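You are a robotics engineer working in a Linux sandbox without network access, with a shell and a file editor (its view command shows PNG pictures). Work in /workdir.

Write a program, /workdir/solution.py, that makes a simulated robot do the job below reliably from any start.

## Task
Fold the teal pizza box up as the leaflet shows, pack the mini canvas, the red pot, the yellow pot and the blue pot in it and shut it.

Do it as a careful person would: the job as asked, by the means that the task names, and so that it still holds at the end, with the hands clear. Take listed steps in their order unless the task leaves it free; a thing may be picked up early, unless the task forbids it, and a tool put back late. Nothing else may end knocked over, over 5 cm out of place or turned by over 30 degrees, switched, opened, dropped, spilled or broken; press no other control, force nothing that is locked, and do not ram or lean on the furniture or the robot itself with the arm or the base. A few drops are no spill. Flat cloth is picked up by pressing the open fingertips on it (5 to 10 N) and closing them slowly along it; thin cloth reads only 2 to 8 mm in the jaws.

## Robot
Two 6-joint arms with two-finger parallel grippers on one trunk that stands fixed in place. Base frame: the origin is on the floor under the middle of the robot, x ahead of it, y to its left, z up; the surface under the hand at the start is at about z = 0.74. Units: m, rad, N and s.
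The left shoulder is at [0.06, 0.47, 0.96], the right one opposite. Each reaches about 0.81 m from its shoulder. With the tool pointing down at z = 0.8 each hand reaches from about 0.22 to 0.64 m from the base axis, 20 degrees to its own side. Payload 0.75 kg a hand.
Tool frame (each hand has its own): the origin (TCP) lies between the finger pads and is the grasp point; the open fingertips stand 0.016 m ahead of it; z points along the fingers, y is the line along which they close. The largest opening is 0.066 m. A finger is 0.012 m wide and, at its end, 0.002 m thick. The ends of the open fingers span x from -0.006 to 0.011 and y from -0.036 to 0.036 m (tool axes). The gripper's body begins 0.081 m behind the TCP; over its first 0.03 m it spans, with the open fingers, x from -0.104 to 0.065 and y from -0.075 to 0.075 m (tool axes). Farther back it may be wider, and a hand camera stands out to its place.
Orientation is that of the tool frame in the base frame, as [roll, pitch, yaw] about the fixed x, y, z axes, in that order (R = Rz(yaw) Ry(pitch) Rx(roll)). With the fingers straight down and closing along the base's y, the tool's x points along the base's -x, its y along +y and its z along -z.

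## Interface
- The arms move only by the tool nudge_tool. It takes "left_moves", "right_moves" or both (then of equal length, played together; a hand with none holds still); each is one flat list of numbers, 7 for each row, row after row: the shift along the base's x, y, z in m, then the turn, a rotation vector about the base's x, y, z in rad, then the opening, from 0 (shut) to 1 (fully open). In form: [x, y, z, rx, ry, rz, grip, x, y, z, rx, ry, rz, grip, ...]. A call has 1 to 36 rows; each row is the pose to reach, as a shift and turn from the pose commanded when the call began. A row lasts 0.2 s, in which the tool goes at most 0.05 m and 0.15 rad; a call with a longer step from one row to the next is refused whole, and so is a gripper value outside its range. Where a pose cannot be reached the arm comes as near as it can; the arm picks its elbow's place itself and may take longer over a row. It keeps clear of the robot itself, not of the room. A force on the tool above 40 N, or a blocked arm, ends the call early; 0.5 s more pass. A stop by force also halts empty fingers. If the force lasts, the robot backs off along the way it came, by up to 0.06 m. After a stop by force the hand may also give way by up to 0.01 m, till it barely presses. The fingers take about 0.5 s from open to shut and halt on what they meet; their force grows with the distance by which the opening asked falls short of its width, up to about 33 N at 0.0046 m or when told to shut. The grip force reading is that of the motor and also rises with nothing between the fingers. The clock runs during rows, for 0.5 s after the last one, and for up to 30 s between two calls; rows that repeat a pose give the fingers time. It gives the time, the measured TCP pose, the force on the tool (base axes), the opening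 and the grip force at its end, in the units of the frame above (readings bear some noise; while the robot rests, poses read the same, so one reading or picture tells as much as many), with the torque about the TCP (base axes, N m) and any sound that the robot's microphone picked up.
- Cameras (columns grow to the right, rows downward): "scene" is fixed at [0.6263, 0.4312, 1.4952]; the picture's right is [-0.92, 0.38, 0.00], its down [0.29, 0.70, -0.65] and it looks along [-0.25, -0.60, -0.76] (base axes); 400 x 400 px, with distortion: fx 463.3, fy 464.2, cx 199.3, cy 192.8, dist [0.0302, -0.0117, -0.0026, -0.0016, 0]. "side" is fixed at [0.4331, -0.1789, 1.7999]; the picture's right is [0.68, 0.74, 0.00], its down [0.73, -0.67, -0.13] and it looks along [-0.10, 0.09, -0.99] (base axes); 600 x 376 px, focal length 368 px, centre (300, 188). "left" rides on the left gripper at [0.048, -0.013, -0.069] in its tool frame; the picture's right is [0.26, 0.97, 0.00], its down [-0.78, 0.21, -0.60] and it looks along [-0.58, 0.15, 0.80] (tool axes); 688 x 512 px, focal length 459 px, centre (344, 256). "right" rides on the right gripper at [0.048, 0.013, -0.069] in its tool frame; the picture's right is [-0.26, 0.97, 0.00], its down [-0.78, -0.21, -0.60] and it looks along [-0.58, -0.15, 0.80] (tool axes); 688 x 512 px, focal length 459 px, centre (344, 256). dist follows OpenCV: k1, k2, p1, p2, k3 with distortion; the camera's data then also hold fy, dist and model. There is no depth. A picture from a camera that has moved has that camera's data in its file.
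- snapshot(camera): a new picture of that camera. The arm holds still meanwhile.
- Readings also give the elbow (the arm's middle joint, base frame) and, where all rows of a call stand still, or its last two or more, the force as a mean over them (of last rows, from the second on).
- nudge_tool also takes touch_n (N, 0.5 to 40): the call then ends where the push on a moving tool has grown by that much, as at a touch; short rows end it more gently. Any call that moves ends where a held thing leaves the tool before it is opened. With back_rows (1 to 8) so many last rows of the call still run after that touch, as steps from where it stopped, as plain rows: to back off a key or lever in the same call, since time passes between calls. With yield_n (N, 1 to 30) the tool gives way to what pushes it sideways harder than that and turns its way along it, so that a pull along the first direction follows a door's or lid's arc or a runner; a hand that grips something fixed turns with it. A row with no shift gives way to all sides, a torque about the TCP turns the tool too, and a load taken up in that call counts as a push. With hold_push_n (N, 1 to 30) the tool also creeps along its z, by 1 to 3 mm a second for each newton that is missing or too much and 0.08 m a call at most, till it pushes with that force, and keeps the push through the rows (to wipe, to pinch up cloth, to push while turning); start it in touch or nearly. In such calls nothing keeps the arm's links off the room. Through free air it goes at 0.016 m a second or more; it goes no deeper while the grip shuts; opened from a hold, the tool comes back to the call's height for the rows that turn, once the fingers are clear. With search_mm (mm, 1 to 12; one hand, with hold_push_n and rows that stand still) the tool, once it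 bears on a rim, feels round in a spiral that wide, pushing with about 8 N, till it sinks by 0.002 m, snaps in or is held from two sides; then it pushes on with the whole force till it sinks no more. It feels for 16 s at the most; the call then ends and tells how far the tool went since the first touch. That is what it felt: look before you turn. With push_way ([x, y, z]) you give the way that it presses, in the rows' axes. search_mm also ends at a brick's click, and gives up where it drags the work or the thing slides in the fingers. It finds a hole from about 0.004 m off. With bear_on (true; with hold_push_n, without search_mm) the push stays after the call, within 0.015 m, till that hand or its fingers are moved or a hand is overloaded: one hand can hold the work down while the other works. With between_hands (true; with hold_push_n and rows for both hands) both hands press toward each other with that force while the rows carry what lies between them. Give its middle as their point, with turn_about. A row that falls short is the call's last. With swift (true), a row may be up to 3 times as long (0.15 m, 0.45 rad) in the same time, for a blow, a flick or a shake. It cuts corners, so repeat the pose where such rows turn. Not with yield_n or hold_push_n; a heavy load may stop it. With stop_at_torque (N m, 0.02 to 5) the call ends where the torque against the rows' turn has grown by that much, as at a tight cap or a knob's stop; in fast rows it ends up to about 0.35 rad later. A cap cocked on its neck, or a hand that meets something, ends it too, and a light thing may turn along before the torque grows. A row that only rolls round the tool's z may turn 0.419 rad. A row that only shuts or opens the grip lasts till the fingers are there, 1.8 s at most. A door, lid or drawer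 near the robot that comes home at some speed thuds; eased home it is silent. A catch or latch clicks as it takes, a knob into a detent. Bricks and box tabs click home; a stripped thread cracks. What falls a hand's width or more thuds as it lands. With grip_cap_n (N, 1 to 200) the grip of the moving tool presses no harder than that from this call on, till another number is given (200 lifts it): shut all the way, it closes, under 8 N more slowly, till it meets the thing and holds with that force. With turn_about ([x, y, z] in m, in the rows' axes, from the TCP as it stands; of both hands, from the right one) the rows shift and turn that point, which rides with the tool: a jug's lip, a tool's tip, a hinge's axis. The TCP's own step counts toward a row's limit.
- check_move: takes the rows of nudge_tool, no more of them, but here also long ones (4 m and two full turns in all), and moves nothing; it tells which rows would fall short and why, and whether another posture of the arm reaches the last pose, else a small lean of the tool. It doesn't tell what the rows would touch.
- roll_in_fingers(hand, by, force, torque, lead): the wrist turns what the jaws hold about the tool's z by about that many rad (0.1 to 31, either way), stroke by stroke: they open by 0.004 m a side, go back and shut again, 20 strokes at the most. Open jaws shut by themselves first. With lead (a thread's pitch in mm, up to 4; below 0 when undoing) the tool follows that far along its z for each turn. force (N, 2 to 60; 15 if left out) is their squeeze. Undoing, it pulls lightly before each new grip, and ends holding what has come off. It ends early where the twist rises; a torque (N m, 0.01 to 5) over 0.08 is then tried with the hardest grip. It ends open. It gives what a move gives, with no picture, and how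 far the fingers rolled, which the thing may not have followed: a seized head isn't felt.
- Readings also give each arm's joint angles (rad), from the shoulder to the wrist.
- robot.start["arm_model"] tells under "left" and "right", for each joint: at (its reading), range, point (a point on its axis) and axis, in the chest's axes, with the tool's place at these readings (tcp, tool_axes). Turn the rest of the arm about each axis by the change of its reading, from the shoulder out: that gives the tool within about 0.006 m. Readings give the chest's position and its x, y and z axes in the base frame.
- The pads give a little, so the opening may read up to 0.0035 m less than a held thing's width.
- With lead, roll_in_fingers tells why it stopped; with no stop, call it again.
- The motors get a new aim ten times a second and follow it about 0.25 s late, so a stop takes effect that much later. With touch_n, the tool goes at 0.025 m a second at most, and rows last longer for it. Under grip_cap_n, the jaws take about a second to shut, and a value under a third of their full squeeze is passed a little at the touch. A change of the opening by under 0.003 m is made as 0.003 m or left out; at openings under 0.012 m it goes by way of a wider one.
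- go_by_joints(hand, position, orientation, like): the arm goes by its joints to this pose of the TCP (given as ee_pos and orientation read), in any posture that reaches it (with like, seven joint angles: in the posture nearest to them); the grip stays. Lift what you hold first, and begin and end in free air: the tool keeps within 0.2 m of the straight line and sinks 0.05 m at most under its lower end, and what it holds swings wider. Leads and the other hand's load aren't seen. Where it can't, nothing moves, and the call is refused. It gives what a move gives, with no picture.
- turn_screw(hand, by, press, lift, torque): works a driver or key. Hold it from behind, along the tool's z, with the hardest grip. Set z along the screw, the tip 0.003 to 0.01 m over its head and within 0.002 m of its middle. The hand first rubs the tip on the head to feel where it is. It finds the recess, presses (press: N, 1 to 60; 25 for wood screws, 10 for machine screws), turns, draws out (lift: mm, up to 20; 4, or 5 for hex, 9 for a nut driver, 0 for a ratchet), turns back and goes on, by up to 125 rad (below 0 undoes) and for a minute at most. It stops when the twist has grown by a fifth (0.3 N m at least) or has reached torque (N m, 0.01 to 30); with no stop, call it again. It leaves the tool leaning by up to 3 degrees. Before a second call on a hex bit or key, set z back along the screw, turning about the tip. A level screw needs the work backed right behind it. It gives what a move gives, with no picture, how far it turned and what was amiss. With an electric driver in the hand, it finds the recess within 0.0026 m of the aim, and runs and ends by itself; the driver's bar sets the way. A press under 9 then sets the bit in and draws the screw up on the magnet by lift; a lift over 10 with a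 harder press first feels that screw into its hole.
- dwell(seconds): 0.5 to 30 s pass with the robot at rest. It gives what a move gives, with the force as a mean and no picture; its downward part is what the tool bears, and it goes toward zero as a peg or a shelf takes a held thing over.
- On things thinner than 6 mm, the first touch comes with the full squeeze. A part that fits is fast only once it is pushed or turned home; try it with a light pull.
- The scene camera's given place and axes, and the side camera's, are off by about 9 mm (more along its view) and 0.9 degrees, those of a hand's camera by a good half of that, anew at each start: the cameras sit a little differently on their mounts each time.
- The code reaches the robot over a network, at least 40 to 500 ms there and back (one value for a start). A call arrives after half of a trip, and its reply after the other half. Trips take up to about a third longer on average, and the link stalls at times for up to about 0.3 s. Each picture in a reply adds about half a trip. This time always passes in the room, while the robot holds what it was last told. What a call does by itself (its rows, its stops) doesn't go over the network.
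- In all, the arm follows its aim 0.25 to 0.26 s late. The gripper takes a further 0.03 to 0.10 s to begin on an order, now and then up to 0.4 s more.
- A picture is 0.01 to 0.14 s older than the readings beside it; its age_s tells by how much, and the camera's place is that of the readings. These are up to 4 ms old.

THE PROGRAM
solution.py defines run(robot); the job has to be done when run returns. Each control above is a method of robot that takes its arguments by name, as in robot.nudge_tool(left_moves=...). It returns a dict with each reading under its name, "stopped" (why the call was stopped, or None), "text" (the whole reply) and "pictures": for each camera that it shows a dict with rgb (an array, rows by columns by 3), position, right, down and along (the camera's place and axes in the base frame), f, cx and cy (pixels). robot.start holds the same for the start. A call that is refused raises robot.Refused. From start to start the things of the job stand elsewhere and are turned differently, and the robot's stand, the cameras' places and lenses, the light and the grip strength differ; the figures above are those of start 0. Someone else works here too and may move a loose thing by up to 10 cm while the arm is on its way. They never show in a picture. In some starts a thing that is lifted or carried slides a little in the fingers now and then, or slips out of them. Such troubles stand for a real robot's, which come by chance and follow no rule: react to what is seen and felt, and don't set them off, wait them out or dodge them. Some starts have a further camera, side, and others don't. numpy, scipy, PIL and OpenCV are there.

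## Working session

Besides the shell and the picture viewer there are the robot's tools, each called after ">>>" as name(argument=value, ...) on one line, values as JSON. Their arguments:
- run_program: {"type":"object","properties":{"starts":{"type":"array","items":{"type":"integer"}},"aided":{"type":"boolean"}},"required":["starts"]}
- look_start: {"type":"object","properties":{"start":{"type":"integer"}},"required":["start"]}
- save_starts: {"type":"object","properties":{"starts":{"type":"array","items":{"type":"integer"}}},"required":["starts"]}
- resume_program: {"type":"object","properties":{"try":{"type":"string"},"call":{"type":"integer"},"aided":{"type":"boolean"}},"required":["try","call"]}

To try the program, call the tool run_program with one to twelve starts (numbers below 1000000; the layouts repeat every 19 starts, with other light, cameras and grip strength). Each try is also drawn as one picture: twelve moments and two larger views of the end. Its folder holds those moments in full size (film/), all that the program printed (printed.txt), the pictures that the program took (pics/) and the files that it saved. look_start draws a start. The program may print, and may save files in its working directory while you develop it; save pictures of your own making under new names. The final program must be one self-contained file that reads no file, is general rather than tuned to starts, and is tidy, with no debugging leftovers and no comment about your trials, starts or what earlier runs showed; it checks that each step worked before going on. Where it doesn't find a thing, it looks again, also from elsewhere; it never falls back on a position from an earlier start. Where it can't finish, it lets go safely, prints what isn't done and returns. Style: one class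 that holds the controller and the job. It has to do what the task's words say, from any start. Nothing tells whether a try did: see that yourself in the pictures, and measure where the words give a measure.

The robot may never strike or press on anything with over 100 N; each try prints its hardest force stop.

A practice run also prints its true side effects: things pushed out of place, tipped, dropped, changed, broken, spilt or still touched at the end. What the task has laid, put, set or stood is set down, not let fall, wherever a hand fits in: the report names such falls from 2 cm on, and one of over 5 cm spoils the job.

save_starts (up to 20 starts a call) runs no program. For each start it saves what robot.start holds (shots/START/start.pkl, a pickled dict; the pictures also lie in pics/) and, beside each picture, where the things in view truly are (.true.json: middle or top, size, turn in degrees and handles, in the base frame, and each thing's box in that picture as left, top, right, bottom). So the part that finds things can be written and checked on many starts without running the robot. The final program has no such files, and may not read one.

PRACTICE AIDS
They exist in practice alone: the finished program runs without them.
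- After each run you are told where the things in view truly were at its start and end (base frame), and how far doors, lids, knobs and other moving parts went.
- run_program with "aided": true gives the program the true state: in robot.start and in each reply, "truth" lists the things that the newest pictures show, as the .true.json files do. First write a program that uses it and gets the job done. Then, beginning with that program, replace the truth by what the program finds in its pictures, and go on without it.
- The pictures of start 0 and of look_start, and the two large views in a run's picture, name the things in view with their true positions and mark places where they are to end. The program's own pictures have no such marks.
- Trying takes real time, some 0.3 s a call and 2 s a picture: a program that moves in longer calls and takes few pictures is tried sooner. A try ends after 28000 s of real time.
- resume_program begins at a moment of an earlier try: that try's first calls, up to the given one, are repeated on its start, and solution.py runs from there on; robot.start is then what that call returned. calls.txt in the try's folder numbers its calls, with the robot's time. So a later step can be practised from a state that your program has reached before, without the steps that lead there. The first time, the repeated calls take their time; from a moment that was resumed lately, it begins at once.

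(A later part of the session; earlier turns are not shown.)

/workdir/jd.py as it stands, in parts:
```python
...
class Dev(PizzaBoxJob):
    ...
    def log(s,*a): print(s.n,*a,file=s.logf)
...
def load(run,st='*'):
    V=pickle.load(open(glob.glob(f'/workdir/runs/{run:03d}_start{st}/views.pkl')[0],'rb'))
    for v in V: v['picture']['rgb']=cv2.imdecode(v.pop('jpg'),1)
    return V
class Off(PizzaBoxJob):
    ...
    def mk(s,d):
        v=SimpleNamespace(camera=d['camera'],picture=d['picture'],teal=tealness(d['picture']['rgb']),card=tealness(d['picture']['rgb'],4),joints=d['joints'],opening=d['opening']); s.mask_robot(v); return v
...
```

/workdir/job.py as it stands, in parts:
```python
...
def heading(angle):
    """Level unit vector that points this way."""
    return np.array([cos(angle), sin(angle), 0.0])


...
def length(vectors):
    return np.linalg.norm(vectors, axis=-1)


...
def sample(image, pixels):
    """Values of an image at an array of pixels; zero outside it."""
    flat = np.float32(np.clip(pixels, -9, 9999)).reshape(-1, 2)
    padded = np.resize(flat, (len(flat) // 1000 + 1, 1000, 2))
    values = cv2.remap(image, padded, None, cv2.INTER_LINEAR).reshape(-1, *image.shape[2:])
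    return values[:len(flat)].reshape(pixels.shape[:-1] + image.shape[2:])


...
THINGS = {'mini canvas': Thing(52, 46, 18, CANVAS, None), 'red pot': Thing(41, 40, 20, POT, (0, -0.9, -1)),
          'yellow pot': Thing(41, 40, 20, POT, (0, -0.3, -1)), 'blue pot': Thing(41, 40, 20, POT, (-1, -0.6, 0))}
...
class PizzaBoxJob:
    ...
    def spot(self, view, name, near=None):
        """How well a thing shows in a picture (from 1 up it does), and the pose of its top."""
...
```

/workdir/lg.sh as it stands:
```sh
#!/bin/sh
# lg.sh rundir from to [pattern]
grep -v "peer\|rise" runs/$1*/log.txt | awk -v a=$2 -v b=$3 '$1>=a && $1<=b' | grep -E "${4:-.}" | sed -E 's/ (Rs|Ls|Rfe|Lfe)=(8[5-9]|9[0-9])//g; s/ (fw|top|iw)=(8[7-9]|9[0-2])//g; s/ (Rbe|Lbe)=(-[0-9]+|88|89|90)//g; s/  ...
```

```bash
cd /workdir && cat src/e_things.py | sed -n 1,175p; sed -n 300,482p src/a_head.py
```

```text
    # --------------------------------------------------------------------------- the things

    def note_obstacles(self, name):
        """Note what is in the way of a thing: the edges of the box and the other things."""
        edges = on_panels(panel_poses(self.mean), EDGES.panel, EDGES.points)
        self.walls = edges[edges[:, 2] > TABLE + 15]
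        self.obstacles = np.vstack([edges[::2]] + [carry(pose, THINGS[other].points)
                                                   for other, pose in self.places.items() if other != name])

    def passes(self, hand, poses, opening, margin):
        """Whether a hand reaches all these poses and keeps off the raised parts of the box."""
        return (self.reaches(hand, *poses)
                and not within_hand(carry(np.linalg.inv(poses), self.walls), opening, margin).any())

    def finger_room(self, name, tips):
        """How far the fingers on both sides of a thing stay from anything else."""
        return gap(carry(tips, np.outer((-1, 1), Y) * (THINGS[name].width / 2 + 9)), self.obstacles)

    def grasp(self, hand, name, pose, lean):
        """A pose of the tips that takes a thing with this lean and touches nothing else, or None."""
        thing = THINGS[name]
        middle = pose[:3, 3] - (thing.height - 10) * Z
        outward = bearing(middle - SHOULDER[hand])
        if thing.colour:
            looks = outward + np.array([0, -30, 30, -60, 60, -90, 90])
        else:
            looks = [outward + wrap(2 * (bearing(pose[:3, 1]) - outward)) / 2]
        for look in looks:
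            tips = shift(middle) @ tool(look, lean, look + 180) @ shift(5 * Z)
            if (self.passes(hand, tips @ shift(np.outer((0, -30), Z)), thing.width + 18, 4)
                    and self.finger_room(name, tips) > 11):
                return tips
        return None

    def carrying_way(self, hand, name, grasp, end):
        """Poses that carry a thing low but clear of the box, or None if there is no such way."""
        width = THINGS[name].width
        if not (self.passes(hand, [end], width + 8, 3) and self.finger_room(name, end) > 6):
            return None
        way = [between(grasp, end, part) for part in np.linspace(0, 1, 13)]
        way = [shift(np.interp(gap(pose[:3, 3], self.walls), (85, 125), (OVER_WALL, OVER_THINGS)) * Z) @ pose
               for pose in way]
        return [grasp, *way, end] if self.passes(hand, way, width, 8) else None

    def plan_carry(self, name, pose, targets, arrived, steepest=40):
        """The easiest way to carry a thing to a target at which it has arrived, or None."""
        foot, best = shift(-pose[:3, 3] * (1, 1, 0) - TABLE * Z), None
        for lean, hand in product(range(0, steepest + 1, 5), SIDE):
            near = [target for target in targets if target.hand == hand
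                    and length((target.point - SHOULDER[hand])[:2]) < UPRIGHT_REACH + 3.3 * lean
                    and (best is None or target.cost + 2 * lean < best.cost)]
            grasp = self.grasp(hand, name, pose, lean) if near else None
            for target in near[:12] if grasp is not None else ():
                motion = shift(target.point) @ spin(Z, target.look - bearing(-grasp[:3, 0])) @ foot
                way = self.carrying_way(hand, name, grasp, motion @ grasp)
                if way and arrived(name, motion @ pose):
                    best = SimpleNamespace(cost=target.cost + 2 * lean, hand=hand, way=way, motion=motion)
                    break
        return best

    def transfer(self, name, plan):
        """Take a thing, carry it as planned, set it down and let it go."""
        thing, hand, point = THINGS[name], plan.hand, self.places[name][:3, 3]
        grasp, *way, end = plan.way
        self.make_room(hand, end[:3, 3])
        self.glide(hand, Aim(grasp @ shift(-60 * Z), min(thing.width + 18, OPEN)))
        score, pose = self.spot(self.view(hand), name, point)
        if score > 1 and length(pose[:3, 3] - point) > 8:
            self.places[name] = pose
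            raise Setback(f'the {name} has been moved')
        self.move(hand, Aim(grasp @ shift(-24 * Z)))
        self.settle(hand)
        self.move(hand, Aim(grasp), step=8)
        self.move(hand, Aim(grasp, 0), wait=3, grip_cap_n=16)
        if abs(self.width(hand) - thing.grip) > 6:
            raise Setback(f'the {name} is not in the jaws')
        self.arms[hand].unload = Aim(grasp)
        self.move(hand, *map(Aim, way), step=30, loaded=True)
        self.arms[hand].unload = Aim(end)
        self.settle(hand)
        self.move(hand, Aim(shift(8 * Z) @ end), Aim(shift(-Z) @ end, wrench=-2 * np.eye(6)[2]),
                  step=10, loaded=True)
        if abs(self.width(hand) - thing.grip) > 6:
            raise Setback(f'the {name} has slipped out')
        self.places[name], self.arms[hand].unload = plan.motion @ self.places[name], None
        self.move(hand, Aim(end, thing.width + 8), wait=1)
        self.move(hand, Aim(end @ shift(-30 * Z)), Aim(shift(70 * Z) @ end @ shift(-30 * Z)))

    def bare(self, point):
        """Whether a point is on the table and clear of the leaflet, going by where things stood."""
        firsts = self.first_places
        beyond = any(bearing(first) >= bearing(point) and length(first[:2]) <= length(point[:2]) for first in firsts)
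        return inside(PRESSABLE, point) or (
            (beyond or inside(SURELY_TABLE, point)) and bearing(point) > min(map(bearing, firsts)) - 2
            and sum(point[:2]) < max(850, *(sum(first[:2]) for first in firsts)))

    def slide_thing(self, name, good):
        """Slide a thing under a fingertip, by the shortest clear way to a pose that is good."""
        points, pose = THINGS[name].points, self.places[name]
        start, room = pose[:3, 3], min(gap(carry(pose, points), self.obstacles), 15)
        hands = sorted(SIDE, key=lambda hand: length(SHOULDER[hand] - start))
        for distance, way, hand in product(range(30, 200, 15), range(0, 360, 15), hands):
            slide = distance * heading(way)
            swept = carry(shift(np.linspace(0.15 * slide, 1.15 * slide, 10)) @ pose, points)
            if not self.bare(start + slide) or gap(swept.reshape(-1, 3), self.obstacles) < room:
                continue
            path = np.linspace(start, start + 1.15 * slide, 3)
            turn = self.leaning(hand, path, bearing(start - SHOULDER[hand]))
            if (turn is not None and self.passes(hand, shift(path) @ turn, 0, 8)
                    and good(shift(0.85 * slide) @ pose) and good(shift(slide) @ pose)):
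                self.drag({hand: (path, turn)}, 6)
                self.places[name] = shift(slide) @ pose
                return True
        return False

    def bring(self, name, arrived, targets_of, watch):
        """Move a thing till it has arrived, and tell whether it has.

        If it can't be carried as it lies, it is first slid to where it can.
        """
        def good(steepest, pose):
            return arrived(name, pose) or self.plan_carry(name, pose, targets, arrived, steepest)

        hand = None
        for _ in range(7):
            self.locate(name, hand)
            self.note_obstacles(name)
            if arrived(name, self.places[name]):
                return True
            targets = sorted(targets_of(name), key=lambda target: target.cost)
            plan = self.plan_carry(name, self.places[name], targets, arrived)
            hand = plan and plan.hand
            if plan and hand != self.last_eye:
                continue
            if plan:
                self.transfer(name, plan)
            elif not any(self.slide_thing(name, partial(good, steepest)) for steepest in (20, 40)):
                break
            watch()
        return False

    def find_things(self):
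        for name in THINGS:
            if name not in self.places:
                self.survey(name)
        self.first_places = self.first_places or [pose[:3, 3] for pose in self.places.values()]

    def clear_workplace(self):
        """Move aside what lies where the box is to be slid and folded, or would lie beside its lid."""
        stations = self.route() + [FOR_FRONT]
        route = np.vstack([np.linspace(start, end, 10) for start, end in zip(stations, stations[1:])])
        keep_out = np.vstack([carry(laid(route), EDGES.points[EDGES.cut][::3]).reshape(-1, 3),
                              carry(laid(route[::2]), DOTS.points[::2]).reshape(-1, 3),
                              carry(laid(FOR_PACKING), BESIDE_LID)])

        def aside(name, pose):
            return gap(carry(pose, THINGS[name].points), keep_out) > 18

        def ready(name, pose):
            return aside(name, pose) and any(self.grasp(hand, name, pose, lean) is not None
                                             for hand, lean in product(SIDE, (10, 25)))

        def spots(name):
            size, start = length(THINGS[name].points).max(), self.places[name][:3, 3]
            for x, y in product(range(300, 680, 10), range(-120, 400, 10)):
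                point = np.array([x, y, TABLE])
                far = min(length((point - shoulder)[:2]) for shoulder in SHOULDER.values()) - UPRIGHT_REACH
                if far > 120 or not self.bare(point):
                    continue
                lack = max(size + 22 - gap(point, self.obstacles), size + 28 - gap(point, keep_out), 0)
                cost = length(point - start) + 3 * max(far - 40, 0) + 20 * (lack + max(far - 75, 0))
                for hand in SIDE if lack < 10 else ():
                    yield Target(cost, hand, point, bearing(point - SHOULDER[hand]))

        self.find_things()


def blank_rings(spacing):
    """Each panel's outline with corners added, so that it can be drawn from close by."""
    rings = []
    for panel in PANELS.values():
        ring = np.c_[panel.outline, np.zeros(len(panel.outline))]
        rings.append(np.vstack([np.linspace(start, end, int(length(end - start) / spacing) + 1, False)
                                for start, end in zip(ring, np.roll(ring, -1, 0))]))
    return rings


EDGES, DOTS, RINGS = blank_edges(4), blank_dots(15), blank_rings(40)

# Layout of the filter's state. A hand has six joint offsets, a shift of its shoulder and the
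# error of its camera's mount; a fixed camera has the error of its pose. JITTER is the part of
# the error that belongs to one picture alone. BOX holds x, y, z, two tilts and the turn.
ERRORS = {'left': slice(0, 15), 'right': slice(15, 30), 'scene': slice(30, 36), 'side': slice(36, 42)}
JITTER, BOX, PLACE, LEVEL = slice(42, 48), slice(48, 54), [48, 49, 53], slice(50, 53)
CREASE = {name: 54 + k for k, name in enumerate(list(PANELS)[1:])}
STATE_SIZE = 54 + len(CREASE)


def box_pose(states):
    box = states[..., BOX]
    return shift(box[..., :3]) @ spin(Z, box[..., 5]) @ spin(X, box[..., 3]) @ spin(Y, box[..., 4])


def panel_poses(states):
    """For each panel, the pose that takes its middle plane from the flat blank into the room."""
    poses = {'base': box_pose(states) @ shift(HALF_CARD * Z)}
    for name, index in CREASE.items():
        panel = PANELS[name]
        poses[name] = poses[panel.parent] @ about(panel.hinge, np.cross(panel.outward, Z),
                                                  states[..., index])
    return np.stack(list(poses.values()), -3)


def on_panels(poses, panels, points):
    """Points of the flat blank, each moved with its panel."""
    chosen = poses[..., panels, :3, :]
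    return (chosen[..., :3] @ points[..., None])[..., 0] + chosen[..., 3]


def first_face(poses, eye, points):
    """How far along the line of sight to each point (1 is at the point) card is first met."""
    inverse = np.linalg.inv(poses)
    start = carry(inverse, eye[None])
    way = carry(inverse, points) - start
    far = (np.sign(start[..., 2]) * HALF_CARD - start[..., 2]) / (way[..., 2] + 1e-9)
    hit = (far > 0) & (panel_at(start + far[..., None] * way) == np.arange(len(poses))[:, None])
    return np.where(hit, far, np.inf).min(0)


# ------------------------------------------------------------------------------- pictures

def project(picture, points):
    """Pixels of points that are given in the camera's own axes."""
    depth = np.maximum(points[..., 2], 5.0)
    x, y = points[..., 0] / depth, points[..., 1] / depth
    if 'dist' in picture:
        k1, k2, p1, p2, k3 = picture['dist']
        r2 = np.minimum(x * x + y * y, 1.0)
        gain = 1 + r2 * (k1 + r2 * (k2 + r2 * k3))
        x, y = (x * gain + 2 * p1 * x * y + p2 * (r2 + 2 * x * x),
                y * gain + 2 * p2 * x * y + p1 * (r2 + 2 * y * y))
    return np.stack([picture['f'] * x + picture['cx'],
                     picture.get('fy', picture['f']) * y + picture['cy']], -1)


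def sample(image, pixels):
    """Values of an image at an array of pixels; zero outside it."""
    flat = np.float32(np.clip(pixels, -9, 9999)).reshape(-1, 2)
    padded = np.resize(flat, (len(flat) // 1000 + 1, 1000, 2))
    values = cv2.remap(image, padded, None, cv2.INTER_LINEAR).reshape(-1, *image.shape[2:])
    return values[:len(flat)].reshape(pixels.shape[:-1] + image.shape[2:])


def tealness(rgb, shade=0.0):
    """About 0.4 on the card, 0 on grey things and below 0 on wood and on the cut edges.

    In deep shadow the card shows no hue; `shade` lets such darkness count for it.
    """
    red, green, blue = np.moveaxis(cv2.GaussianBlur(np.float32(rgb), (0, 0), 0.8), -1, 0)
    return (green - red + shade - np.maximum(blue - 1.2 * green, 0)) / (green + red + 8)


# The things to pack, in their order: width, the opening read when it is held, height, points that
# cover it, and a pot's colour (as the logarithm of red, green and blue against its white rim).
Thing = namedtuple('Thing', 'width grip height points colour')
POT = np.array([radius * heading(angle) for radius in (8, 20.5) for angle in range(0, 360, 30)])
CANVAS, FLOWER = np.mgrid[-26:26:6j, -38:38:8j, 0:1].reshape(3, -1).T, 6.5 * Y
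THINGS = {'mini canvas': Thing(52, 46, 18, CANVAS, None), 'red pot': Thing(41, 40, 20, POT, (0, -0.9, -1)),
          'yellow pot': Thing(41, 40, 20, POT, (0, -0.3, -1)), 'blue pot': Thing(41, 40, 20, POT, (-1, -0.6, 0))}


def spot_pot(top, usable, colour):
    """Find a disc of this colour in a white ring, in a top view with 1 mm to the pixel."""
    light = np.log(cv2.GaussianBlur(top, (0, 0), 0.8) + 10)
    ways = np.array([heading(angle)[:2] for angle in range(0, 360, 20)])
    bright = cv2.morphologyEx(light.min(-1), cv2.MORPH_TOPHAT, np.ones((7, 7), np.uint8))
    hoop = np.float32(abs(length(np.mgrid[-21:22, -21:22].T) - 19) < 1.5)
    likely = cv2.filter2D(np.minimum(bright, 0.12), -1, hoop) * usable
    cells = np.argwhere(likely >= max(np.quantile(likely, 0.99), 1e-3))
    if not len(cells):
        return 0.0, np.zeros(2, int), 0.0
    disc, ring, outside = (sample(light, np.flip(cells[:, None] + radius * ways, -1)) for radius in (15, 19, 23.5))
    tint = (disc - ring).mean(1)
    tint -= tint.mean(-1, keepdims=True)
    wanted = np.subtract(colour, np.mean(colour))
    alike = tint @ wanted > cos(20) * length(tint) * length(wanted)
    white = np.ptp(ring.mean(1), axis=-1) < 0.6
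    inner = np.sort((ring - disc)[..., np.argmin(colour)])[:, 2:7].mean(1)
    outer = np.sort((ring - outside).max(-1))[:, 7:12].mean(1)
    score = np.minimum(inner / 0.075, outer / 0.1) * alike * white
    best = np.argmax(inner * (score >= score.max() / 2))
    return score.max(), cells[best], 0.0


def painting(spacing):
    """Points of the painting, a dark flower before a sunset, with their brightness and two tints."""
    x, y = np.mgrid[-22:23:spacing, -32:33:spacing].reshape(2, -1)
    knots, radius = (-34, -12, 0, 12, 24, 35), length(np.c_[x, y] - FLOWER[:2])
    shades = np.c_[np.interp(y, knots, (0, 0, 0, -0.15, -0.45, -0.55)) + np.interp(radius, (5, 8), (-1.4, 0)),
                   np.interp(y, knots, (-0.9, -0.26, 0.14, 0.36, 0.48, 0.52))
                   + np.interp(radius, (4, 8, 16, 20), (-1, -0.55, -0.26, 0)),
                   np.interp(y, knots, (0.32, 0.56, 0.7, 0.66, 0.17, -0.07))]
    return np.c_[x, y, 0 * x], (shades - shades.mean(0)) / shades.std(0)


def spot_canvas(top, usable):
    """Find the painting and its turn in a top view with 1 mm to the pixel."""
    light = np.log(cv2.GaussianBlur(top, (0, 0), 1) + 10) @ np.float32([(1, 0, 1), (1, -1, -1), (1, 1, 0)])
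    spots = cv2.GaussianBlur(light[..., 0], (0, 0), 9) - cv2.GaussianBlur(light[..., 0], (0, 0), 4)
    peaks = np.argwhere((spots == cv2.dilate(spots, np.ones((9, 9)))) & usable & (spots > 0.2))
    if not len(peaks):
        return 0.0, np.zeros(2, int), 0.0
    for spacing, turns in ((4, np.arange(0, 360, 10)), (2, np.arange(-14, 15, 2))):
        points, shades = painting(spacing)
        poses = shift(np.c_[peaks, 0 * peaks[:, 0]])[:, None] @ spin(Z, turns + (turn if spacing == 2 else 0))
        poses = poses.reshape(-1, 4, 4) @ shift(-FLOWER)
        seen = sample(light, carry(poses, points)[..., 1::-1])
        scores = ((seen * shades).mean(1) / (seen.std(1) + 0.01)) @ (0.8, 0.4, 0.2)
        best = poses[scores.argmax()]
        turn, peaks = bearing(best[:, 0]), carry(best, FLOWER)[:2] + np.mgrid[-1:2, -1:2].reshape(2, -1).T
    return scores.max(), np.clip(best[:2, 3].round().astype(int), 0, np.array(usable.shape) - 1), turn


# ------------------------------------------------------------------------------- the workplace

# Places of the box (x, y, turn) at which both arms can do each part of the job.
FOR_SIDES, FOR_FRONT, FOR_LID, FOR_PACKING = (400, -70, 168), (370, -30, 180), (390, -10, 165), (410, 20, 165)
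# Between these places the lid swings past the robot's pillar without touching it.
DETOUR = (395, -240, 25), (395, -240, 92)
# The part of the room that is table however the robot stands to it.
SURELY_TABLE = [(285, -430), (285, -12), (595, 250), (680, 165), (680, -120), (400, -430)]
# The part of it in which a hand that presses on the blank keeps off the leaflet.
PRESSABLE = [(285, -420), (285, -12), (500, 165), (570, 165), (570, -230), (390, -420)]
# Views that cover the table: the hand, the point it looks at and the way it looks.
OUTLOOKS = [('left', 480, 300, -100), ('left', 310, 300, -70), ('left', 520, -20, -60), ('left', 500, 290, 0),
            ('left', 640, 150, -10), ('left', 400, 380, 20), ('left', 400, 60, -70), ('left', 250, 340, -130),
            ('right', 550, -70, 10), ('left', 520, 130, -20), ('right', 400, -180, -30)]
# Points on the small panels, where a fingertip can steer the flat blank.
HANDLES = np.array([(side * x, y, 0.0) for side in (-1, 1) for x, y in (
    (45, -175), (112, -118), (112, -60), (112, 0), (112, 60), (112, 118), (35, 117), (103, 240), (40, 336))])

FRONT_EDGE = -93 * Y
FLAP_GRIP = jaws(328 * Y, -Y, Z)
BACK_OFF, OVER_WALL, OVER_THINGS = 80.0, 62.0, 33.0
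# The area round the open lid in which a hand can't get down to the table.
BESIDE_LID = np.mgrid[-150:151:15, 120:331:15, 0:1].reshape(3, -1).T
# A point at which a hand may set a thing down, looking that way; the lower its cost, the better.
Target = namedtuple('Target', 'cost hand point look')
# How the lid may stand once it has been pushed over: sprung back, ajar or shut.
LID_CREASES = 'back wall', 'lid', 'flap'
LID_STATES = [{'back wall': wall, 'lid': lid, 'flap': flap}
              for wall, lid, flap in ((54, 10, 70), (54, 50, 72), (82, 60, 60), (84, 78, 88), (88, 93, 86))]
# Where in the box each thing goes, clear of the walls by the width of a finger.
BERTHS = {'mini canvas': (27, 30), 'red pot': (-36, 36), 'yellow pot': (-34, -38), 'blue pot': (34, -42)}


class Setback(Exception):
    """A move or a step did not go as planned; it may be tried again."""
```

```bash
cd /workdir && cat vv.py; python vv.py 86 143 "[92,93,94,107]" && python - <<'E'
from jd import *
V=load(86,143)
for i in (92,93,94): print(i,{k:(np.round(np.array(t['centre'])*1000),t.get('tilt')) for k,t in V[i]['truth'].items() if k in THINGS})
E
```

```text
from jd import *
import sys
run,st=int(sys.argv[1]),int(sys.argv[2]); V=load(run,st); I=[]
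for i in eval(sys.argv[3]):
    d=V[i]; o=Off(); o.mean=d['mean'].copy(); o.cov=d['cov'].copy(); v=o.mk(d)
    if len(sys.argv)>4: r=o.absorb(v)
    else: r=''
    im=o.draw(v); cv2.putText(im,f"{i} n{d['n']} {r}",(3,16),0,.6,(255,255,255),2); I.append(cv2.resize(im,None,fx=.7,fy=.7,interpolation=cv2.INTER_AREA))
ut.save('a',ut.tile(I,3))
92 {'mini canvas': (array([383.,   4., 752.]), 0), 'red pot': (array([445., -19., 753.]), 0), 'yellow pot': (array([458.,  49., 753.]), 0), 'blue pot': (array([393.,  72., 753.]), 0)}
93 {'mini canvas': (array([383.,   4., 752.]), 0), 'red pot': (array([445., -19., 753.]), 0), 'yellow pot': (array([458.,  49., 753.]), 0), 'blue pot': (array([393.,  72., 753.]), 0)}
94 {'mini canvas': (array([383.,   4., 752.]), 0), 'red pot': (array([445., -19., 753.]), 0), 'yellow pot': (array([458.,  49., 753.]), 0), 'blue pot': (array([393.,  72., 753.]), 0)}
```

View /workdir/v/a.png

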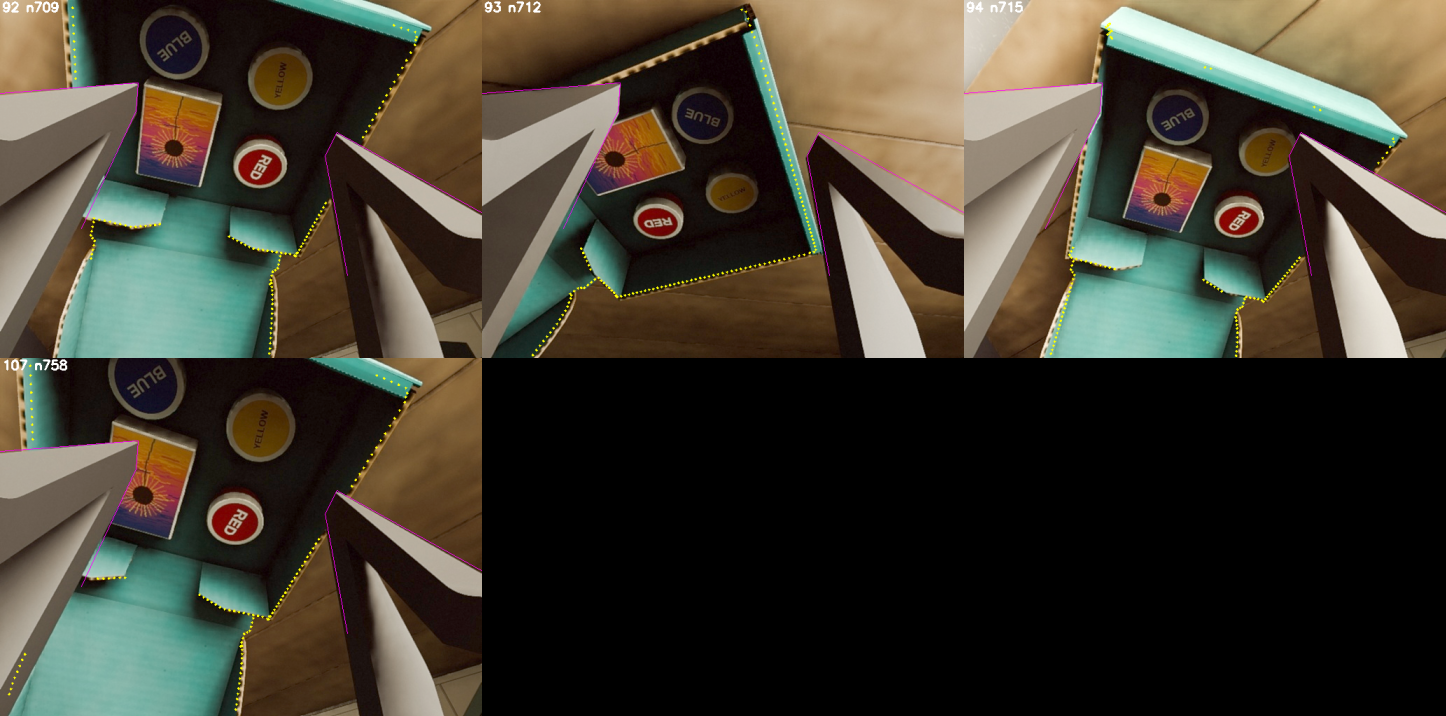

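```bash
cd /workdir && cat > t3.py <<'E'
from jd import *
import job
V=load(86,143)
def dbg(top,usable,colour,c):
    light = np.log(cv2.GaussianBlur(top, (0, 0), 0.8) + 10)
    ways = np.array([heading(angle)[:2] for angle in range(0, 360, 20)])
    bright = cv2.morphologyEx(light.min(-1), cv2.MORPH_TOPHAT, np.ones((7, 7), np.uint8))
    hoop = np.float32(abs(length(np.mgrid[-21:22, -21:22].T) - 19) < 1.5)
    likely = cv2.filter2D(np.minimum(bright, 0.12), -1, hoop) * usable
    cells=np.argwhere(np.ones((15,15)))+c-7
    disc, ring, outside = (sample(light, np.flip(cells[:, None] + radius * ways, -1)) for radius in (15, 19, 23.5))
    inner = np.sort((ring - disc)[..., np.argmin(colour)])[:, 2:7].mean(1)
    b=inner.argmax(); tint = (disc - ring).mean(1)[b]; tint-=tint.mean(); wanted = np.subtract(colour, np.mean(colour))
    print(cells[b]-c,'likely',likely[tuple(cells[b])].round(1),np.quantile(likely,.99).round(1),'disc',(np.exp(disc[b].mean(0))-10).round(),'ring',(np.exp(ring[b].mean(0))-10).round(),'tint',tint.round(2),np.degrees(np.arccos(tint@wanted/length(tint)/length(wanted))).round(),'inner',inner[b].round(2))
for i in (90,91,92,93,94,107):
    d=V[i]; o=Off(); o.mean=d['mean'].copy(); o.cov=d['cov'].copy(); v=o.mk(d)
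    p=np.array(d['truth']['blue pot']['centre'])*1000
    job.spot_pot=lambda top,usable,colour: (dbg(top,usable,colour,np.array([130,130])),(0,np.zeros(2,int),0))[1]
    o.spot(v,'blue pot',p)
E
python t3.py; ls runs | tail -40 | tr '\n' ' '; ls *.py
```

```text
[-1  2] likely 40.8 15.1 disc [ 9. 38. 84.] ring [173. 165. 149.] tint [-0.91  0.08  0.84] 11.0 inner 2.12
[0 4] likely 40.8 15.0 disc [ 5. 39. 90.] ring [179. 171. 156.] tint [-1.08  0.14  0.94] 14.0 inner 2.47
[-5  0] likely 40.8 23.3 disc [ 8.  5. 12.] ring [47. 39. 28.] tint [-0.18 -0.24  0.42] 28.0 inner 0.99
[-2  0] likely 40.8 23.4 disc [7. 4. 9.] ring [41. 32. 22.] tint [-0.18 -0.21  0.39] 26.0 inner 0.92
[-4  0] likely 40.8 23.5 disc [10.  6. 15.] ring [53. 46. 33.] tint [-0.18 -0.26  0.43] 29.0 inner 0.94
[-6  1] likely 0.0 20.6 disc [6. 4. 9.] ring [29. 25. 19.] tint [-0.15 -0.2   0.35] 28.0 inner 0.4
076_start115 076_start116 076_start118 076_start119 076_start120 076_start121 076_start126 076_start127 077_start114 078_start114 079_start114 080_start133 080_start134 080_start135 080_start136 080_start137 080_start138 080_start139 080_start140 080_start141 080_start145 080_start146 080_start147 081_start133 082_start138 083_start133 084_start138 085_start133 086_start142 086_start143 086_start144 086_start148 086_start149 086_start150 086_start151 086_start152 086_start155 086_start156 086_start164 086_start166 cal.py
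cal17.py
chk.py
cover.py
cvdata.py
cvev.py
darkev.py
dev0.py
dev1.py
dev2.py
dev3.py
dev4.py
dev5.py
dev6.py
e1.py
ed.py
err.py
exp.py
fing.py
fitfing.py
flatfit.py
fric.py
full.py
jd.py
job.py
ls.py
mock.py
mos.py
plan.py
potdata.py
potev.py
potv.py
reach.py
rep.py
solution.py
stub.py
sv.py
t.py
t2.py
t3.py
top.py
ut.py
vv.py
```

```bash
cd /workdir && cat potev.py darkev.py | head -60; ls -la *.pkl 2>/dev/null
```

```text
from jd import *
import sys
R={}
t0=time.process_time(); n=0
for run,sts in((63,(19,20,21,22,23,26,29,31,32,33)),(64,(36,38,50,52))):
    for st in sts:
        V=load(run,st); o=Off()
        for i,d in enumerate(V):
            if d['camera'] not in SIDE: continue
            if run==64 and 'things' not in d['title'] and 'room' not in d['title']: continue
            o.mean=d['mean']; o.cov=d['cov']; v=o.mk(d); cam=o.camera_pose(v,o.mean)
            if cam[2,2]>-.6: continue
            for name in list(THINGS)[1:]:
                if name not in V[-1]['truth']: continue
                c=np.array(d['truth'].get(name,V[-1]['truth'][name])['centre'])*1000; c[2]=TABLE+20
                sc,pose=o.spot(v,name); n+=1
                e=length((pose[:3,3]-c)[:2])
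                px=o.pixels(v,c+21*np.array([X,-X,Y,-Y])); vis=sample(v.free,px).min()>.9 and length(c-cam[:3,3])<540
                R.setdefault(name,[]).append((st,i,vis,sc,e))
print((time.process_time()-t0)/n)
for k,L in R.items():
    print(k); print(' hit',' '.join(f'{st}:{sc:.1f}' for st,i,vis,sc,e in L if e<45 and vis))
    print(' miss',' '.join(f'{st}/{i}:{sc:.1f}' for st,i,vis,sc,e in L if e>=45 and vis))
    print(' false',' '.join(f'{st}/{i}:{sc:.1f}' for st,i,vis,sc,e in L if e>=45 and sc>.6))
from jd import *
import job,sys
def mkteal(c):
    def tealness(rgb):
        red, green, blue = np.moveaxis(cv2.GaussianBlur(np.float32(rgb), (0, 0), 0.8), -1, 0)
        return (green - red + c - np.maximum(blue - 1.2 * green, 0)) / (green + red + 8)
    return tealness
class O(Off):
    def fit_edges(s,*a,**k):
        f=super().fit_edges(*a,**k); s.f.append(f); return f
for st in(57,67,61):
    V=load(65,st)
    for i,d in enumerate(V):
        if not('ears' in d['title'] or 'front wall' in d['title'] or 'sides' in d['title']) or d['camera']=='scene' or (i%3 and 'wall' not in d['title']): continue
        out=[]
        for c in(0,3,5):
            o=O(); o.f=[]; o.mean=d['mean'].copy(); o.cov=d['cov'].copy(); v=o.mk(d); v.teal=mkteal(c)(v.picture['rgb']); r=o.absorb(v); f=max(filter(None,o.f),key=lambda f:f.matched-f.surprise**2/2)
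            t=d['truth']['teal pizza box']; e=f.mean[BOX][[0,1,5]]-np.r_[np.array(t['centre'][:2])*1000,t['yaw']]
            out.append(f'{f.matched:3d}/{f.share:.2f} s{f.surprise:.1f} ({e[0]:.0f},{e[1]:.0f},{wrap(e[2]):.1f})')
        print(st,i,d['camera'][0],d['title'][-9:],' | '.join(out))
```

```bash
cd /workdir && for s in 142 143 144 148 149 150 151 152 155 156 164 166; do echo -n "$s: "; grep "pause:set_side" runs/086_start$s/log.txt | grep -oE " (Rs|Ls)=1[0-9]+" | tr '\n' ' '; grep "STEP 5" runs/086_start$s/log.txt | grep -oE " (Rs|Ls|Rfe|Lfe|Rbe|Lbe)=-?[0-9]+" | tr -d '\n'; echo; done; W=170 ./lg.sh 086_start149 0 999 "SETB|STEP"
```

```text
142:  Ls=147  Rs=156  Rs=92 Ls=87 Rfe=-27 Lfe=-10 Rbe=-28
143:  Ls=148  Rs=158  Rs=92 Ls=88 Rfe=-30 Lfe=-12 Rbe=-30
144:  Ls=148  Rs=158  Rs=92 Ls=87 Rfe=-28 Lfe=-10 Rbe=-29
148:  Ls=146  Rs=154  Rs=90 Ls=86 Rfe=-22 Lfe=-9 Rbe=-22
149:  Ls=147  Rs=154  Rs=91 Ls=87 Rfe=-23 Lfe=-11 Rbe=-23
150:  Ls=147  Rs=156  Rs=92 Ls=87 Rfe=-27 Lfe=-10 Rbe=-28
151:  Ls=148  Rs=155  Rs=91 Ls=87 Rfe=-24 Lfe=-11 Rbe=-25
152:  Ls=148  Rs=152  Rs=90 Ls=88 Rfe=-19 Lfe=-12
155:  Ls=147  Rs=160  Rs=94 Ls=87 Rfe=-34 Lfe=-10 Rbe=-35
156:  Ls=145  Rs=156  Rs=91 Ls=86 Rfe=-26 Lfe=-7 Rbe=-26
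164:  Ls=145  Rs=157  Rs=92 Ls=86 Rfe=-29 Lfe=-7 Rbe=-29
166:  Ls=147  Rs=152  Rs=90 Ls=87 Rfe=-19 Lfe=-10 Rbe=-19
13 STEP 0 finding the blank t=19 wall=27 cpu=5 | 351,-183,171 e(-4,4,1.5,t0) 
37 STEP 1 sighting the right arm t=72 wall=95 cpu=8 | 351,-183,171 e(-3,3,0.7,t0) 
63 STEP 2 sighting the left arm t=113 wall=144 cpu=10 | 351,-183,171 e(1,-2,-0.1,t0) 
72 STEP 3 finding the things t=132 wall=168 cpu=11 | 351,-183,171 e(1,-2,-0.1,t0) 
105 STEP 4 making room t=186 wall=228 cpu=12 | 351,-183,171 e(1,-2,-0.1,t0) 
153 SETBACK stopped in row 1 (right hand): the force on the tool passed its limit at 48 N (the readings are from after the stop); the commanded pose is now the measured o
291 STEP 5 raising the sides t=553 wall=728 cpu=17 | 401,-63,168 Rfe=-23 Lfe=-11 e(2,-2,-0.7,t0) Rfe+9 Rbe+9
320 SETBACK the left hand does not reach [266. 99. 843.] ['fold_front_ears:1670', 'fold_ear:1620', 'glide:676', 'need_posture:557'] | 367,-27,180
348 SETBACK the left hand does not reach [266. 99. 843.] ['fold_front_ears:1670', 'fold_ear:1620', 'glide:676', 'need_posture:557'] | 367,-27,181
375 SETBACK the left hand does not reach [264. 99. 843.] ['fold_front_ears:1670', 'fold_ear:1620', 'glide:676', 'need_posture:557'] | 366,-28,181
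```

```bash
cd /workdir && for s in runs/080*; do echo -n "$s: "; grep "pause:set_side" $s/log.txt | grep -oE " (Rs|Ls)=1[0-9]+" | tr '\n' ' '; echo; done; grep -n "np.interp(angle, (127" v/src_080/f_fold.py;  for s in 142 149 152 155; do grep -E "set_side" runs/086_start$s/log.txt | sed -n '2p;6p' | cut -c1-130; done
```

```text
runs/080_start133:  Ls=145  Rs=142 
runs/080_start134:  Ls=145  Rs=144 
runs/080_start135:  Ls=145  Rs=148 
runs/080_start136:  Ls=144  Rs=142 
runs/080_start137:  Ls=146  Rs=149 
runs/080_start138:  Ls=145  Rs=146 
runs/080_start139:  Ls=145  Rs=149 
runs/080_start140:  Ls=140  Rs=146 
runs/080_start141:  Ls=148  Rs=146 
runs/080_start145:  Ls=144  Rs=142 
runs/080_start146:  Ls=145  Rs=146 
runs/080_start147: 
159:        self.move(hand, *(aim(angle, np.interp(angle, (65, 110), (0, 3)), np.interp(angle, (127, 152), (0, 7)))
240   m set_side:1562 l[   2 -173    5] e[ 2 -1 -1] o65.9/0 r[-26  24  24] e[-4 -1  3] o65.9/0 | 394,-72,166 Rs=64 Ls=140 Lfe=-6 L
246   m set_side:1562 l[   2 -173    4] e[ 2 -1 -1] o65.9/0 r[19 28 27] e[-2  3  6] o65.9/0 | 395,-72,166 Rs=143 Ls=87 Rfe=-10 Lfe
270   m set_side:1562 l[   1 -172    4] e[ 1  0 -1] o65.1/0 r[-27  24  25] e[-5 -1  4] o66.0/0 | 397,-65,167 Rs=65 Ls=140 Lfe=-6 L
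277   m set_side:1562 l[   0 -173    5] e[ 0 -1 -1] o65.4/0 r[22 28 26] e[0 3 5] o66.0/0 | 401,-65,168 Rs=142 Ls=87 Rfe=-9 Lfe=-11
256   m set_side:1562 l[   2 -173    5] e[ 2 -1 -1] o64.9/0 r[-24  24  25] e[-2 -1  4] o66.0/0 | 400,-62,161 Rs=65 Ls=140 Lfe=-6 L
263   m set_side:1562 l[   1 -174    4] e[ 1 -2 -1] o65.1/0 r[22 27 26] e[0 2 6] o66.0/0 | 404,-63,162 Rs=142 Ls=88 Rfe=-9 Lfe=-12
276   m set_side:1562 l[   2 -172    5] e[2 0 0] o65.0/0 r[-24  23  24] e[-2 -2  4] o66.1/0 | 404,-68,165 Rs=66 Ls=140 Lfe=-7 Lbe=
283   m set_side:1562 l[   2 -173    5] e[ 2 -1 -1] o65.0/0 r[21 28 29] e[0 3 8] o66.1/0 | 405,-68,165 Rs=143 Ls=87 Rfe=-12 Lfe=-1
```

```bash
cd /workdir && cat mock.py; for s in 152 155; do n=$(grep "STEP 15" runs/086_start$s/log.txt | cut -d' ' -f1); W=200 ./lg.sh 086_start$s $n 999 "shut|SETB|!!| v |tuck|bring" | cut -c1-170 | sed -n '8,42p'; echo; done
```

```text
from plan import *
class Mock(Off):
    "perfect robot; records reach margins and clearance"
    def __init__(s): super().__init__(); s.rec=[]; s.tag=''; s.ev=[]
    def call(s,control,**k): s.sounds='click'; return {}
    def joints(s,h): return s.arms[h].joints if hasattr(s.arms[h],'joints') else super().joints(h)
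    def anchor(s,h): s.arms[h].adrift=False
    def send(s,rows,**k): pass
    def settle(s,*h): s.sounds='click'
    def command(s,h,q,o,w):
        r=super().command(h,q,o,w); s.rec.append((s.tag,h,q,s.goal(h),s.goal(OTHER[h]),o)); return r
    def clamp(s,h,aim,*a): s.move(h,aim._replace(opening=0))
    def width(s,h): return s.w
    def squeeze(s,h): return 9
    def view(s,*a): pass
    def spot(s,*a): return 0,None
    def track_box(s,*a): pass
    def locate(s,n,h=None): s.last_eye=h or min(SIDE,key=lambda h:length(SHOULDER[h]-s.places[n][:3,3]))
    def slide_blank(s): s.suppose_box(np.array(FOR_SIDES)+s.off)
    def lift_side(s,n):
        s.w=7; s.reading=dict(s.reading); s.reading['right_torque']=np.zeros(3); super().lift_side(n); s.w=9
    def transfer(s,n,p):
        s.w=THINGS[n].grip; super().transfer(n,p); s.w=9; q=carry(np.linalg.inv(box_pose(s.mean)),s.places[n][:3,3])[:2] if 'pack' in s.tag else s.places[n][:2,3]
        s.ev.append(f"{'P' if 'pack' in s.tag else 'A'}{n[0]}:{p.hand[0]}{np.degrees(np.arccos(-p.way[0][2,2]-1e-9*0 if abs(p.way[0][2,2])<1 else 1)):.0f}"+('' if 'pack' in s.tag and length(q-BERTHS[n])<2 else f'({q[0]:.0f},{q[1]:.0f})'))
    def slide_thing(s,n,g):
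        r=super().slide_thing(n,g); s.ev.append(f'D{n[0]}({s.places[n][0,3]:.0f},{s.places[n][1,3]:.0f})' if r else 'D-'); return r
BODY=np.array([(x,y,z) for x in(-108,61) for y in(-75,75) for z in(-96,-126)]+[(0,0,0),(0,0,-214)])
def go(off=(0,0,0),st=17,verbose=True,jit=0,seed=0):
    s=Mock(); s.off=np.array(off); s.w=9; b,I,L=layout(st); s.suppose_box(b)
    s.places={n:shift((p[0],p[1],TABLE+THINGS[n].height))@spin(Z,p[2]) for n,p in I.items()}; out=[]; R=np.random.default_rng(seed)
    for n in s.places: s.places[n]=shift((*R.uniform(-jit,jit,2),0))@s.places[n]@spin(Z,R.uniform(-180,180)*(jit>0))
    for title,step in list(s.steps())[3:]:
        s.tag=title
        try: step()
        except Setback as e: out.append(f'{title}: {e}'); s.let_go()
    if verbose:
        for t in dict.fromkeys(r[0] for r in s.rec):
            for h in SIDE:
                R=[r for r in s.rec if r[0]==t and r[1]==h]
                if not R: continue
                Q=np.array([r[2] for r in R]); m=np.minimum(Q-JOINT_LOW,JOINT_HIGH-Q).min(0); P=carry(np.array([r[3] for r in R]),BODY).reshape(-1,3)
                leaf=((P[:,:2]-(513,-360))@(-.73,.68)+(P[:,2]-740)*.3).min(); beam=np.maximum(P[:,0]-195,P[:,2]-835).min()
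                print(f'{t:28s}{h[0]} rows {len(R):4d} margins',m.round(2),f'leaf {leaf:.0f} beam {beam:.0f} xmax {P[:,0].max():.0f} zbody {P.reshape(-1,10,3)[:,:8,2].min()-740:.0f}')
    return s.ev+out
if __name__=='__main__': print(go())
670 bring_lid_over:1969 l[4 -87 53] e[4 -1 -2] o0.0/19 r[0 14 90] e[0 -1 1] o0.0/10 | 395,-9,165 bw=90 lid=65 Rw=87 Lw=88 flap=69
671 tuck_flap:1973 l[2 -116 95] e[2 2 -3] o0.0/20 | 410,32,167 t14 bw=90 lid=66 Rw=87 flap=68
672 tuck_flap:1975 l[-3 -105 95] e[-3 -9 -1] o0.0/20 r[1 14 88] e[1 0 -1] o0.0/11 | 412,22,167 t14 bw=90 lid=70 Rw=87 flap=69
673 tuck_flap:1975 l[-12 -101 75] e[-12 -29 -7] o0.0/20 r[-7 18 84] e[-7 6 0] o0.0/10 | 417,8,166 t7 bw=90 lid=68 Rw=87 flap=75
674 tuck_flap:1975 l[0 -77 57] e[0 -2 -2] o0.0/18 r[-4 8 79] e[-4 -1 5] o0.0/10 | 413,12,168 bw=90 lid=66 Rw=87 flap=128
675 tuck_flap:1975 l[0 -80 56] e[0 -3 -3] o0.0/18 r[-4 2 78] e[-4 -5 16] o0.0/10 | 415,17,169 bw=90 lid=67 Rw=87 flap=131
676 tuck_flap:1976 l[2 -143 86] e[2 -3 -4] o0.0/18 | 416,18,168 bw=86 lid=80 Rw=88
677 shut:1994 r[-3 6 54] e[-3 0 -1] o0.0/10 | 413,13,168 bw=88 lid=92 Rw=88 flap=-25
678 pause:shut | 413,13,168 bw=88 lid=92 Rw=88 flap=-25
679 shut:1996 r[0 6 114] e[0 -1 -1] o0.0/10 | 413,13,168 bw=87 lid=84 Rw=88 flap=-2
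689 v 93 right 0 e(-22,-26,-1.3,t-0) lid+33 flap+87
689 v 93 left 0 e(-22,-26,-1.3,t-0) lid+33 flap+87
689 v 93 right 34 e(-5,-16,0.8,t-0) lid-24 flap+71
689 v 93 left 0 e(-5,-16,0.8,t-0) lid-24 flap+71
689 v 93 right 0 e(-22,-26,-1.3,t-0) lid-9 flap+73
689 v 93 left 0 e(-22,-26,-1.3,t-0) lid-9 flap+73
689 v 93 right 0 e(-22,-26,-1.3,t-0) flap+61
689 v 93 left 0 e(-22,-26,-1.3,t-0) flap+61
689 v 93 right 0 e(-22,-26,-1.3,t-0) lid+19 flap+89
689 v 93 left 0 e(-22,-26,-1.3,t-0) lid+19 flap+89
689 v 93 right 0 e(-22,-26,-1.3,t-0) lid+34 flap+87
689 v 93 left 0 e(-22,-26,-1.3,t-0) lid+34 flap+87
689 SETBACK the lid is not shut ['shut:2001'] | 414,16,167 lid=59 Rw=87 Lw=87
703 v 95 right 0 e(-5,-16,0.8,t0) lid-21 flap+71
703 v 95 left 0 e(-5,-16,0.8,t0) lid-21 flap+71
716 v 98 right 0 e(-5,-16,0.8,t0) lid-21 flap+71
716 v 98 left 0 e(-5,-16,0.8,t0) lid-21 flap+71
716 v 98 right 0 e(60,-141,34.8,t0) lid-21 flap+71
716 v 98 left 0 e(60,-141,34.8,t0) lid-21 flap+71
716 v 98 right 0 e(-5,-76,-5.2,t0) lid-21 flap+71
716 v 98 left 0 e(-5,-76,-5.2,t0) lid-21 flap+71
716 v 98 right 0 e(20,-141,-45.2,t0) lid-21 flap+71
716 v 98 left 0 e(20,-141,-45.2,t0) lid-21 flap+71
716 SETBACK the box is not to be seen ['shut:1981', 'inspect:1403', 'track_box:1091'] | 414,16,167 lid=55 Rw=87 Lw=87
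730 v 100 right 0 e(-5,-16,0.8,t0) lid-21 flap+71

699 bring_lid_over:1969 l[2 -88 54] e[2 -2 -1] o0.0/16 r[-1 14 88] e[-1 -1 -1] o0.0/0 | 394,-9,165 top=94 iw=86 bw=90 lid=66 Rw=88 Lw=88 flap=70
700 tuck_flap:1973 l[3 -117 95] e[3 1 -3] o0.0/15 | 406,32,167 t13 top=94 iw=86 bw=89 lid=68 Rw=88 Lw=88 flap=69
701 tuck_flap:1975 l[-3 -107 94] e[-3 -11 -2] o0.0/15 r[-2 14 87] e[-2 0 -2] o0.0/0 | 410,22,167 t13 top=94 iw=86 bw=90 lid=70 Rw=88 Lw=88 flap=70
702 tuck_flap:1975 l[-12 -101 76] e[-12 -29 -6] o0.0/15 r[-10 18 85] e[-10 6 2] o0.0/0 | 415,7,167 t7 top=94 iw=86 bw=90 lid=69 Rw=88 Lw=88 flap=76
703 tuck_flap:1975 l[-10 -97 54] e[-10 -22 -5] o0.0/16 r[-8 14 73] e[-8 5 -1] o0.0/1 | 412,-3,167 top=94 iw=86 bw=90 lid=74 Rw=88 Lw=88 flap=96
704 tuck_flap:1975 l[-11 -97 54] e[-11 -20 -5] o0.0/16 r[-8 12 72] e[-8 5 10] o0.3/3 | 411,-4,167 top=94 iw=86 bw=91 lid=75 Rw=88 Lw=88 flap=97
705 tuck_flap:1976 l[9 -125 81] e[9 15 -9] o0.0/15 | 405,35,170 t9 top=94 iw=85 bw=86 lid=80 Rw=88 Lw=88 flap=90
706 shut:1994 r[6 -10 79] e[6 -16 25] o0.0/0 | 405,37,171 t9 top=94 iw=85 bw=86 lid=80 Rw=88 Lw=88 flap=90
707 pause:shut | 405,38,171 t9 top=94 iw=85 bw=86 lid=80 Rw=88 Lw=88 flap=89
708 shut:1996 r[4 6 112] e[4 -1 -3] o0.0/0 | 418,51,172 t11 top=94 iw=85 bw=86 lid=80 Rw=88 flap=89
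718 v 100 right 0 e(-38,-126,67.5,t-53) bw+36
718 v 100 left 0 e(-38,-126,67.5,t-53) bw+36
718 v 100 right 0 e(-38,-126,67.5,t-53) 
718 v 100 left 0 e(-38,-126,67.5,t-53) 
718 v 100 right 0 e(-38,-126,67.5,t-53) 
718 v 100 left 0 e(-38,-126,67.5,t-53) 
718 v 100 right 0 e(-38,-126,67.5,t-53) bw+29
718 v 100 left 0 e(-38,-126,67.5,t-53) bw+29
718 v 100 right 0 e(-38,-126,67.5,t-53) bw+31
718 v 100 left 0 e(-38,-126,67.5,t-53) bw+31
718 v 100 right 0 e(-38,-126,67.5,t-53) bw+35
718 v 100 left 0 e(-38,-126,67.5,t-53) bw+35
729 v 103 right 0 e(2,-144,35.5,t-91) fw+6 top+22 iw+37 bw+37
729 v 103 left 0 e(2,-144,35.5,t-91) fw+6 top+22 iw+37 bw+37
729 v 103 right 0 e(2,-144,35.5,t-91) fw+6 top+22 iw+37
729 v 103 left 0 e(2,-144,35.5,t-91) fw+6 top+22 iw+37
729 v 103 right 0 e(2,-144,35.5,t-91) fw+6 top+22 iw+37
729 v 103 left 0 e(2,-144,35.5,t-91) fw+6 top+22 iw+37
729 v 103 right 0 e(2,-144,35.5,t-91) fw+6 top+22 iw+37 bw+30
729 v 103 left 0 e(2,-144,35.5,t-91) fw+6 top+22 iw+37 bw+30
729 v 103 right 0 e(2,-144,35.5,t-91) fw+6 top+22 iw+37 bw+32
729 v 103 left 0 e(2,-144,35.5,t-91) fw+6 top+22 iw+37 bw+32
729 v 103 right 0 e(2,-144,35.5,t-91) fw+6 top+22 iw+37 bw+36
729 v 103 left 0 e(2,-144,35.5,t-91) fw+6 top+22 iw+37 bw+36
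729 v 103 right 24 e(-114,63,30.3,t-91) fw+6 top+22 iw+37 bw+37
```

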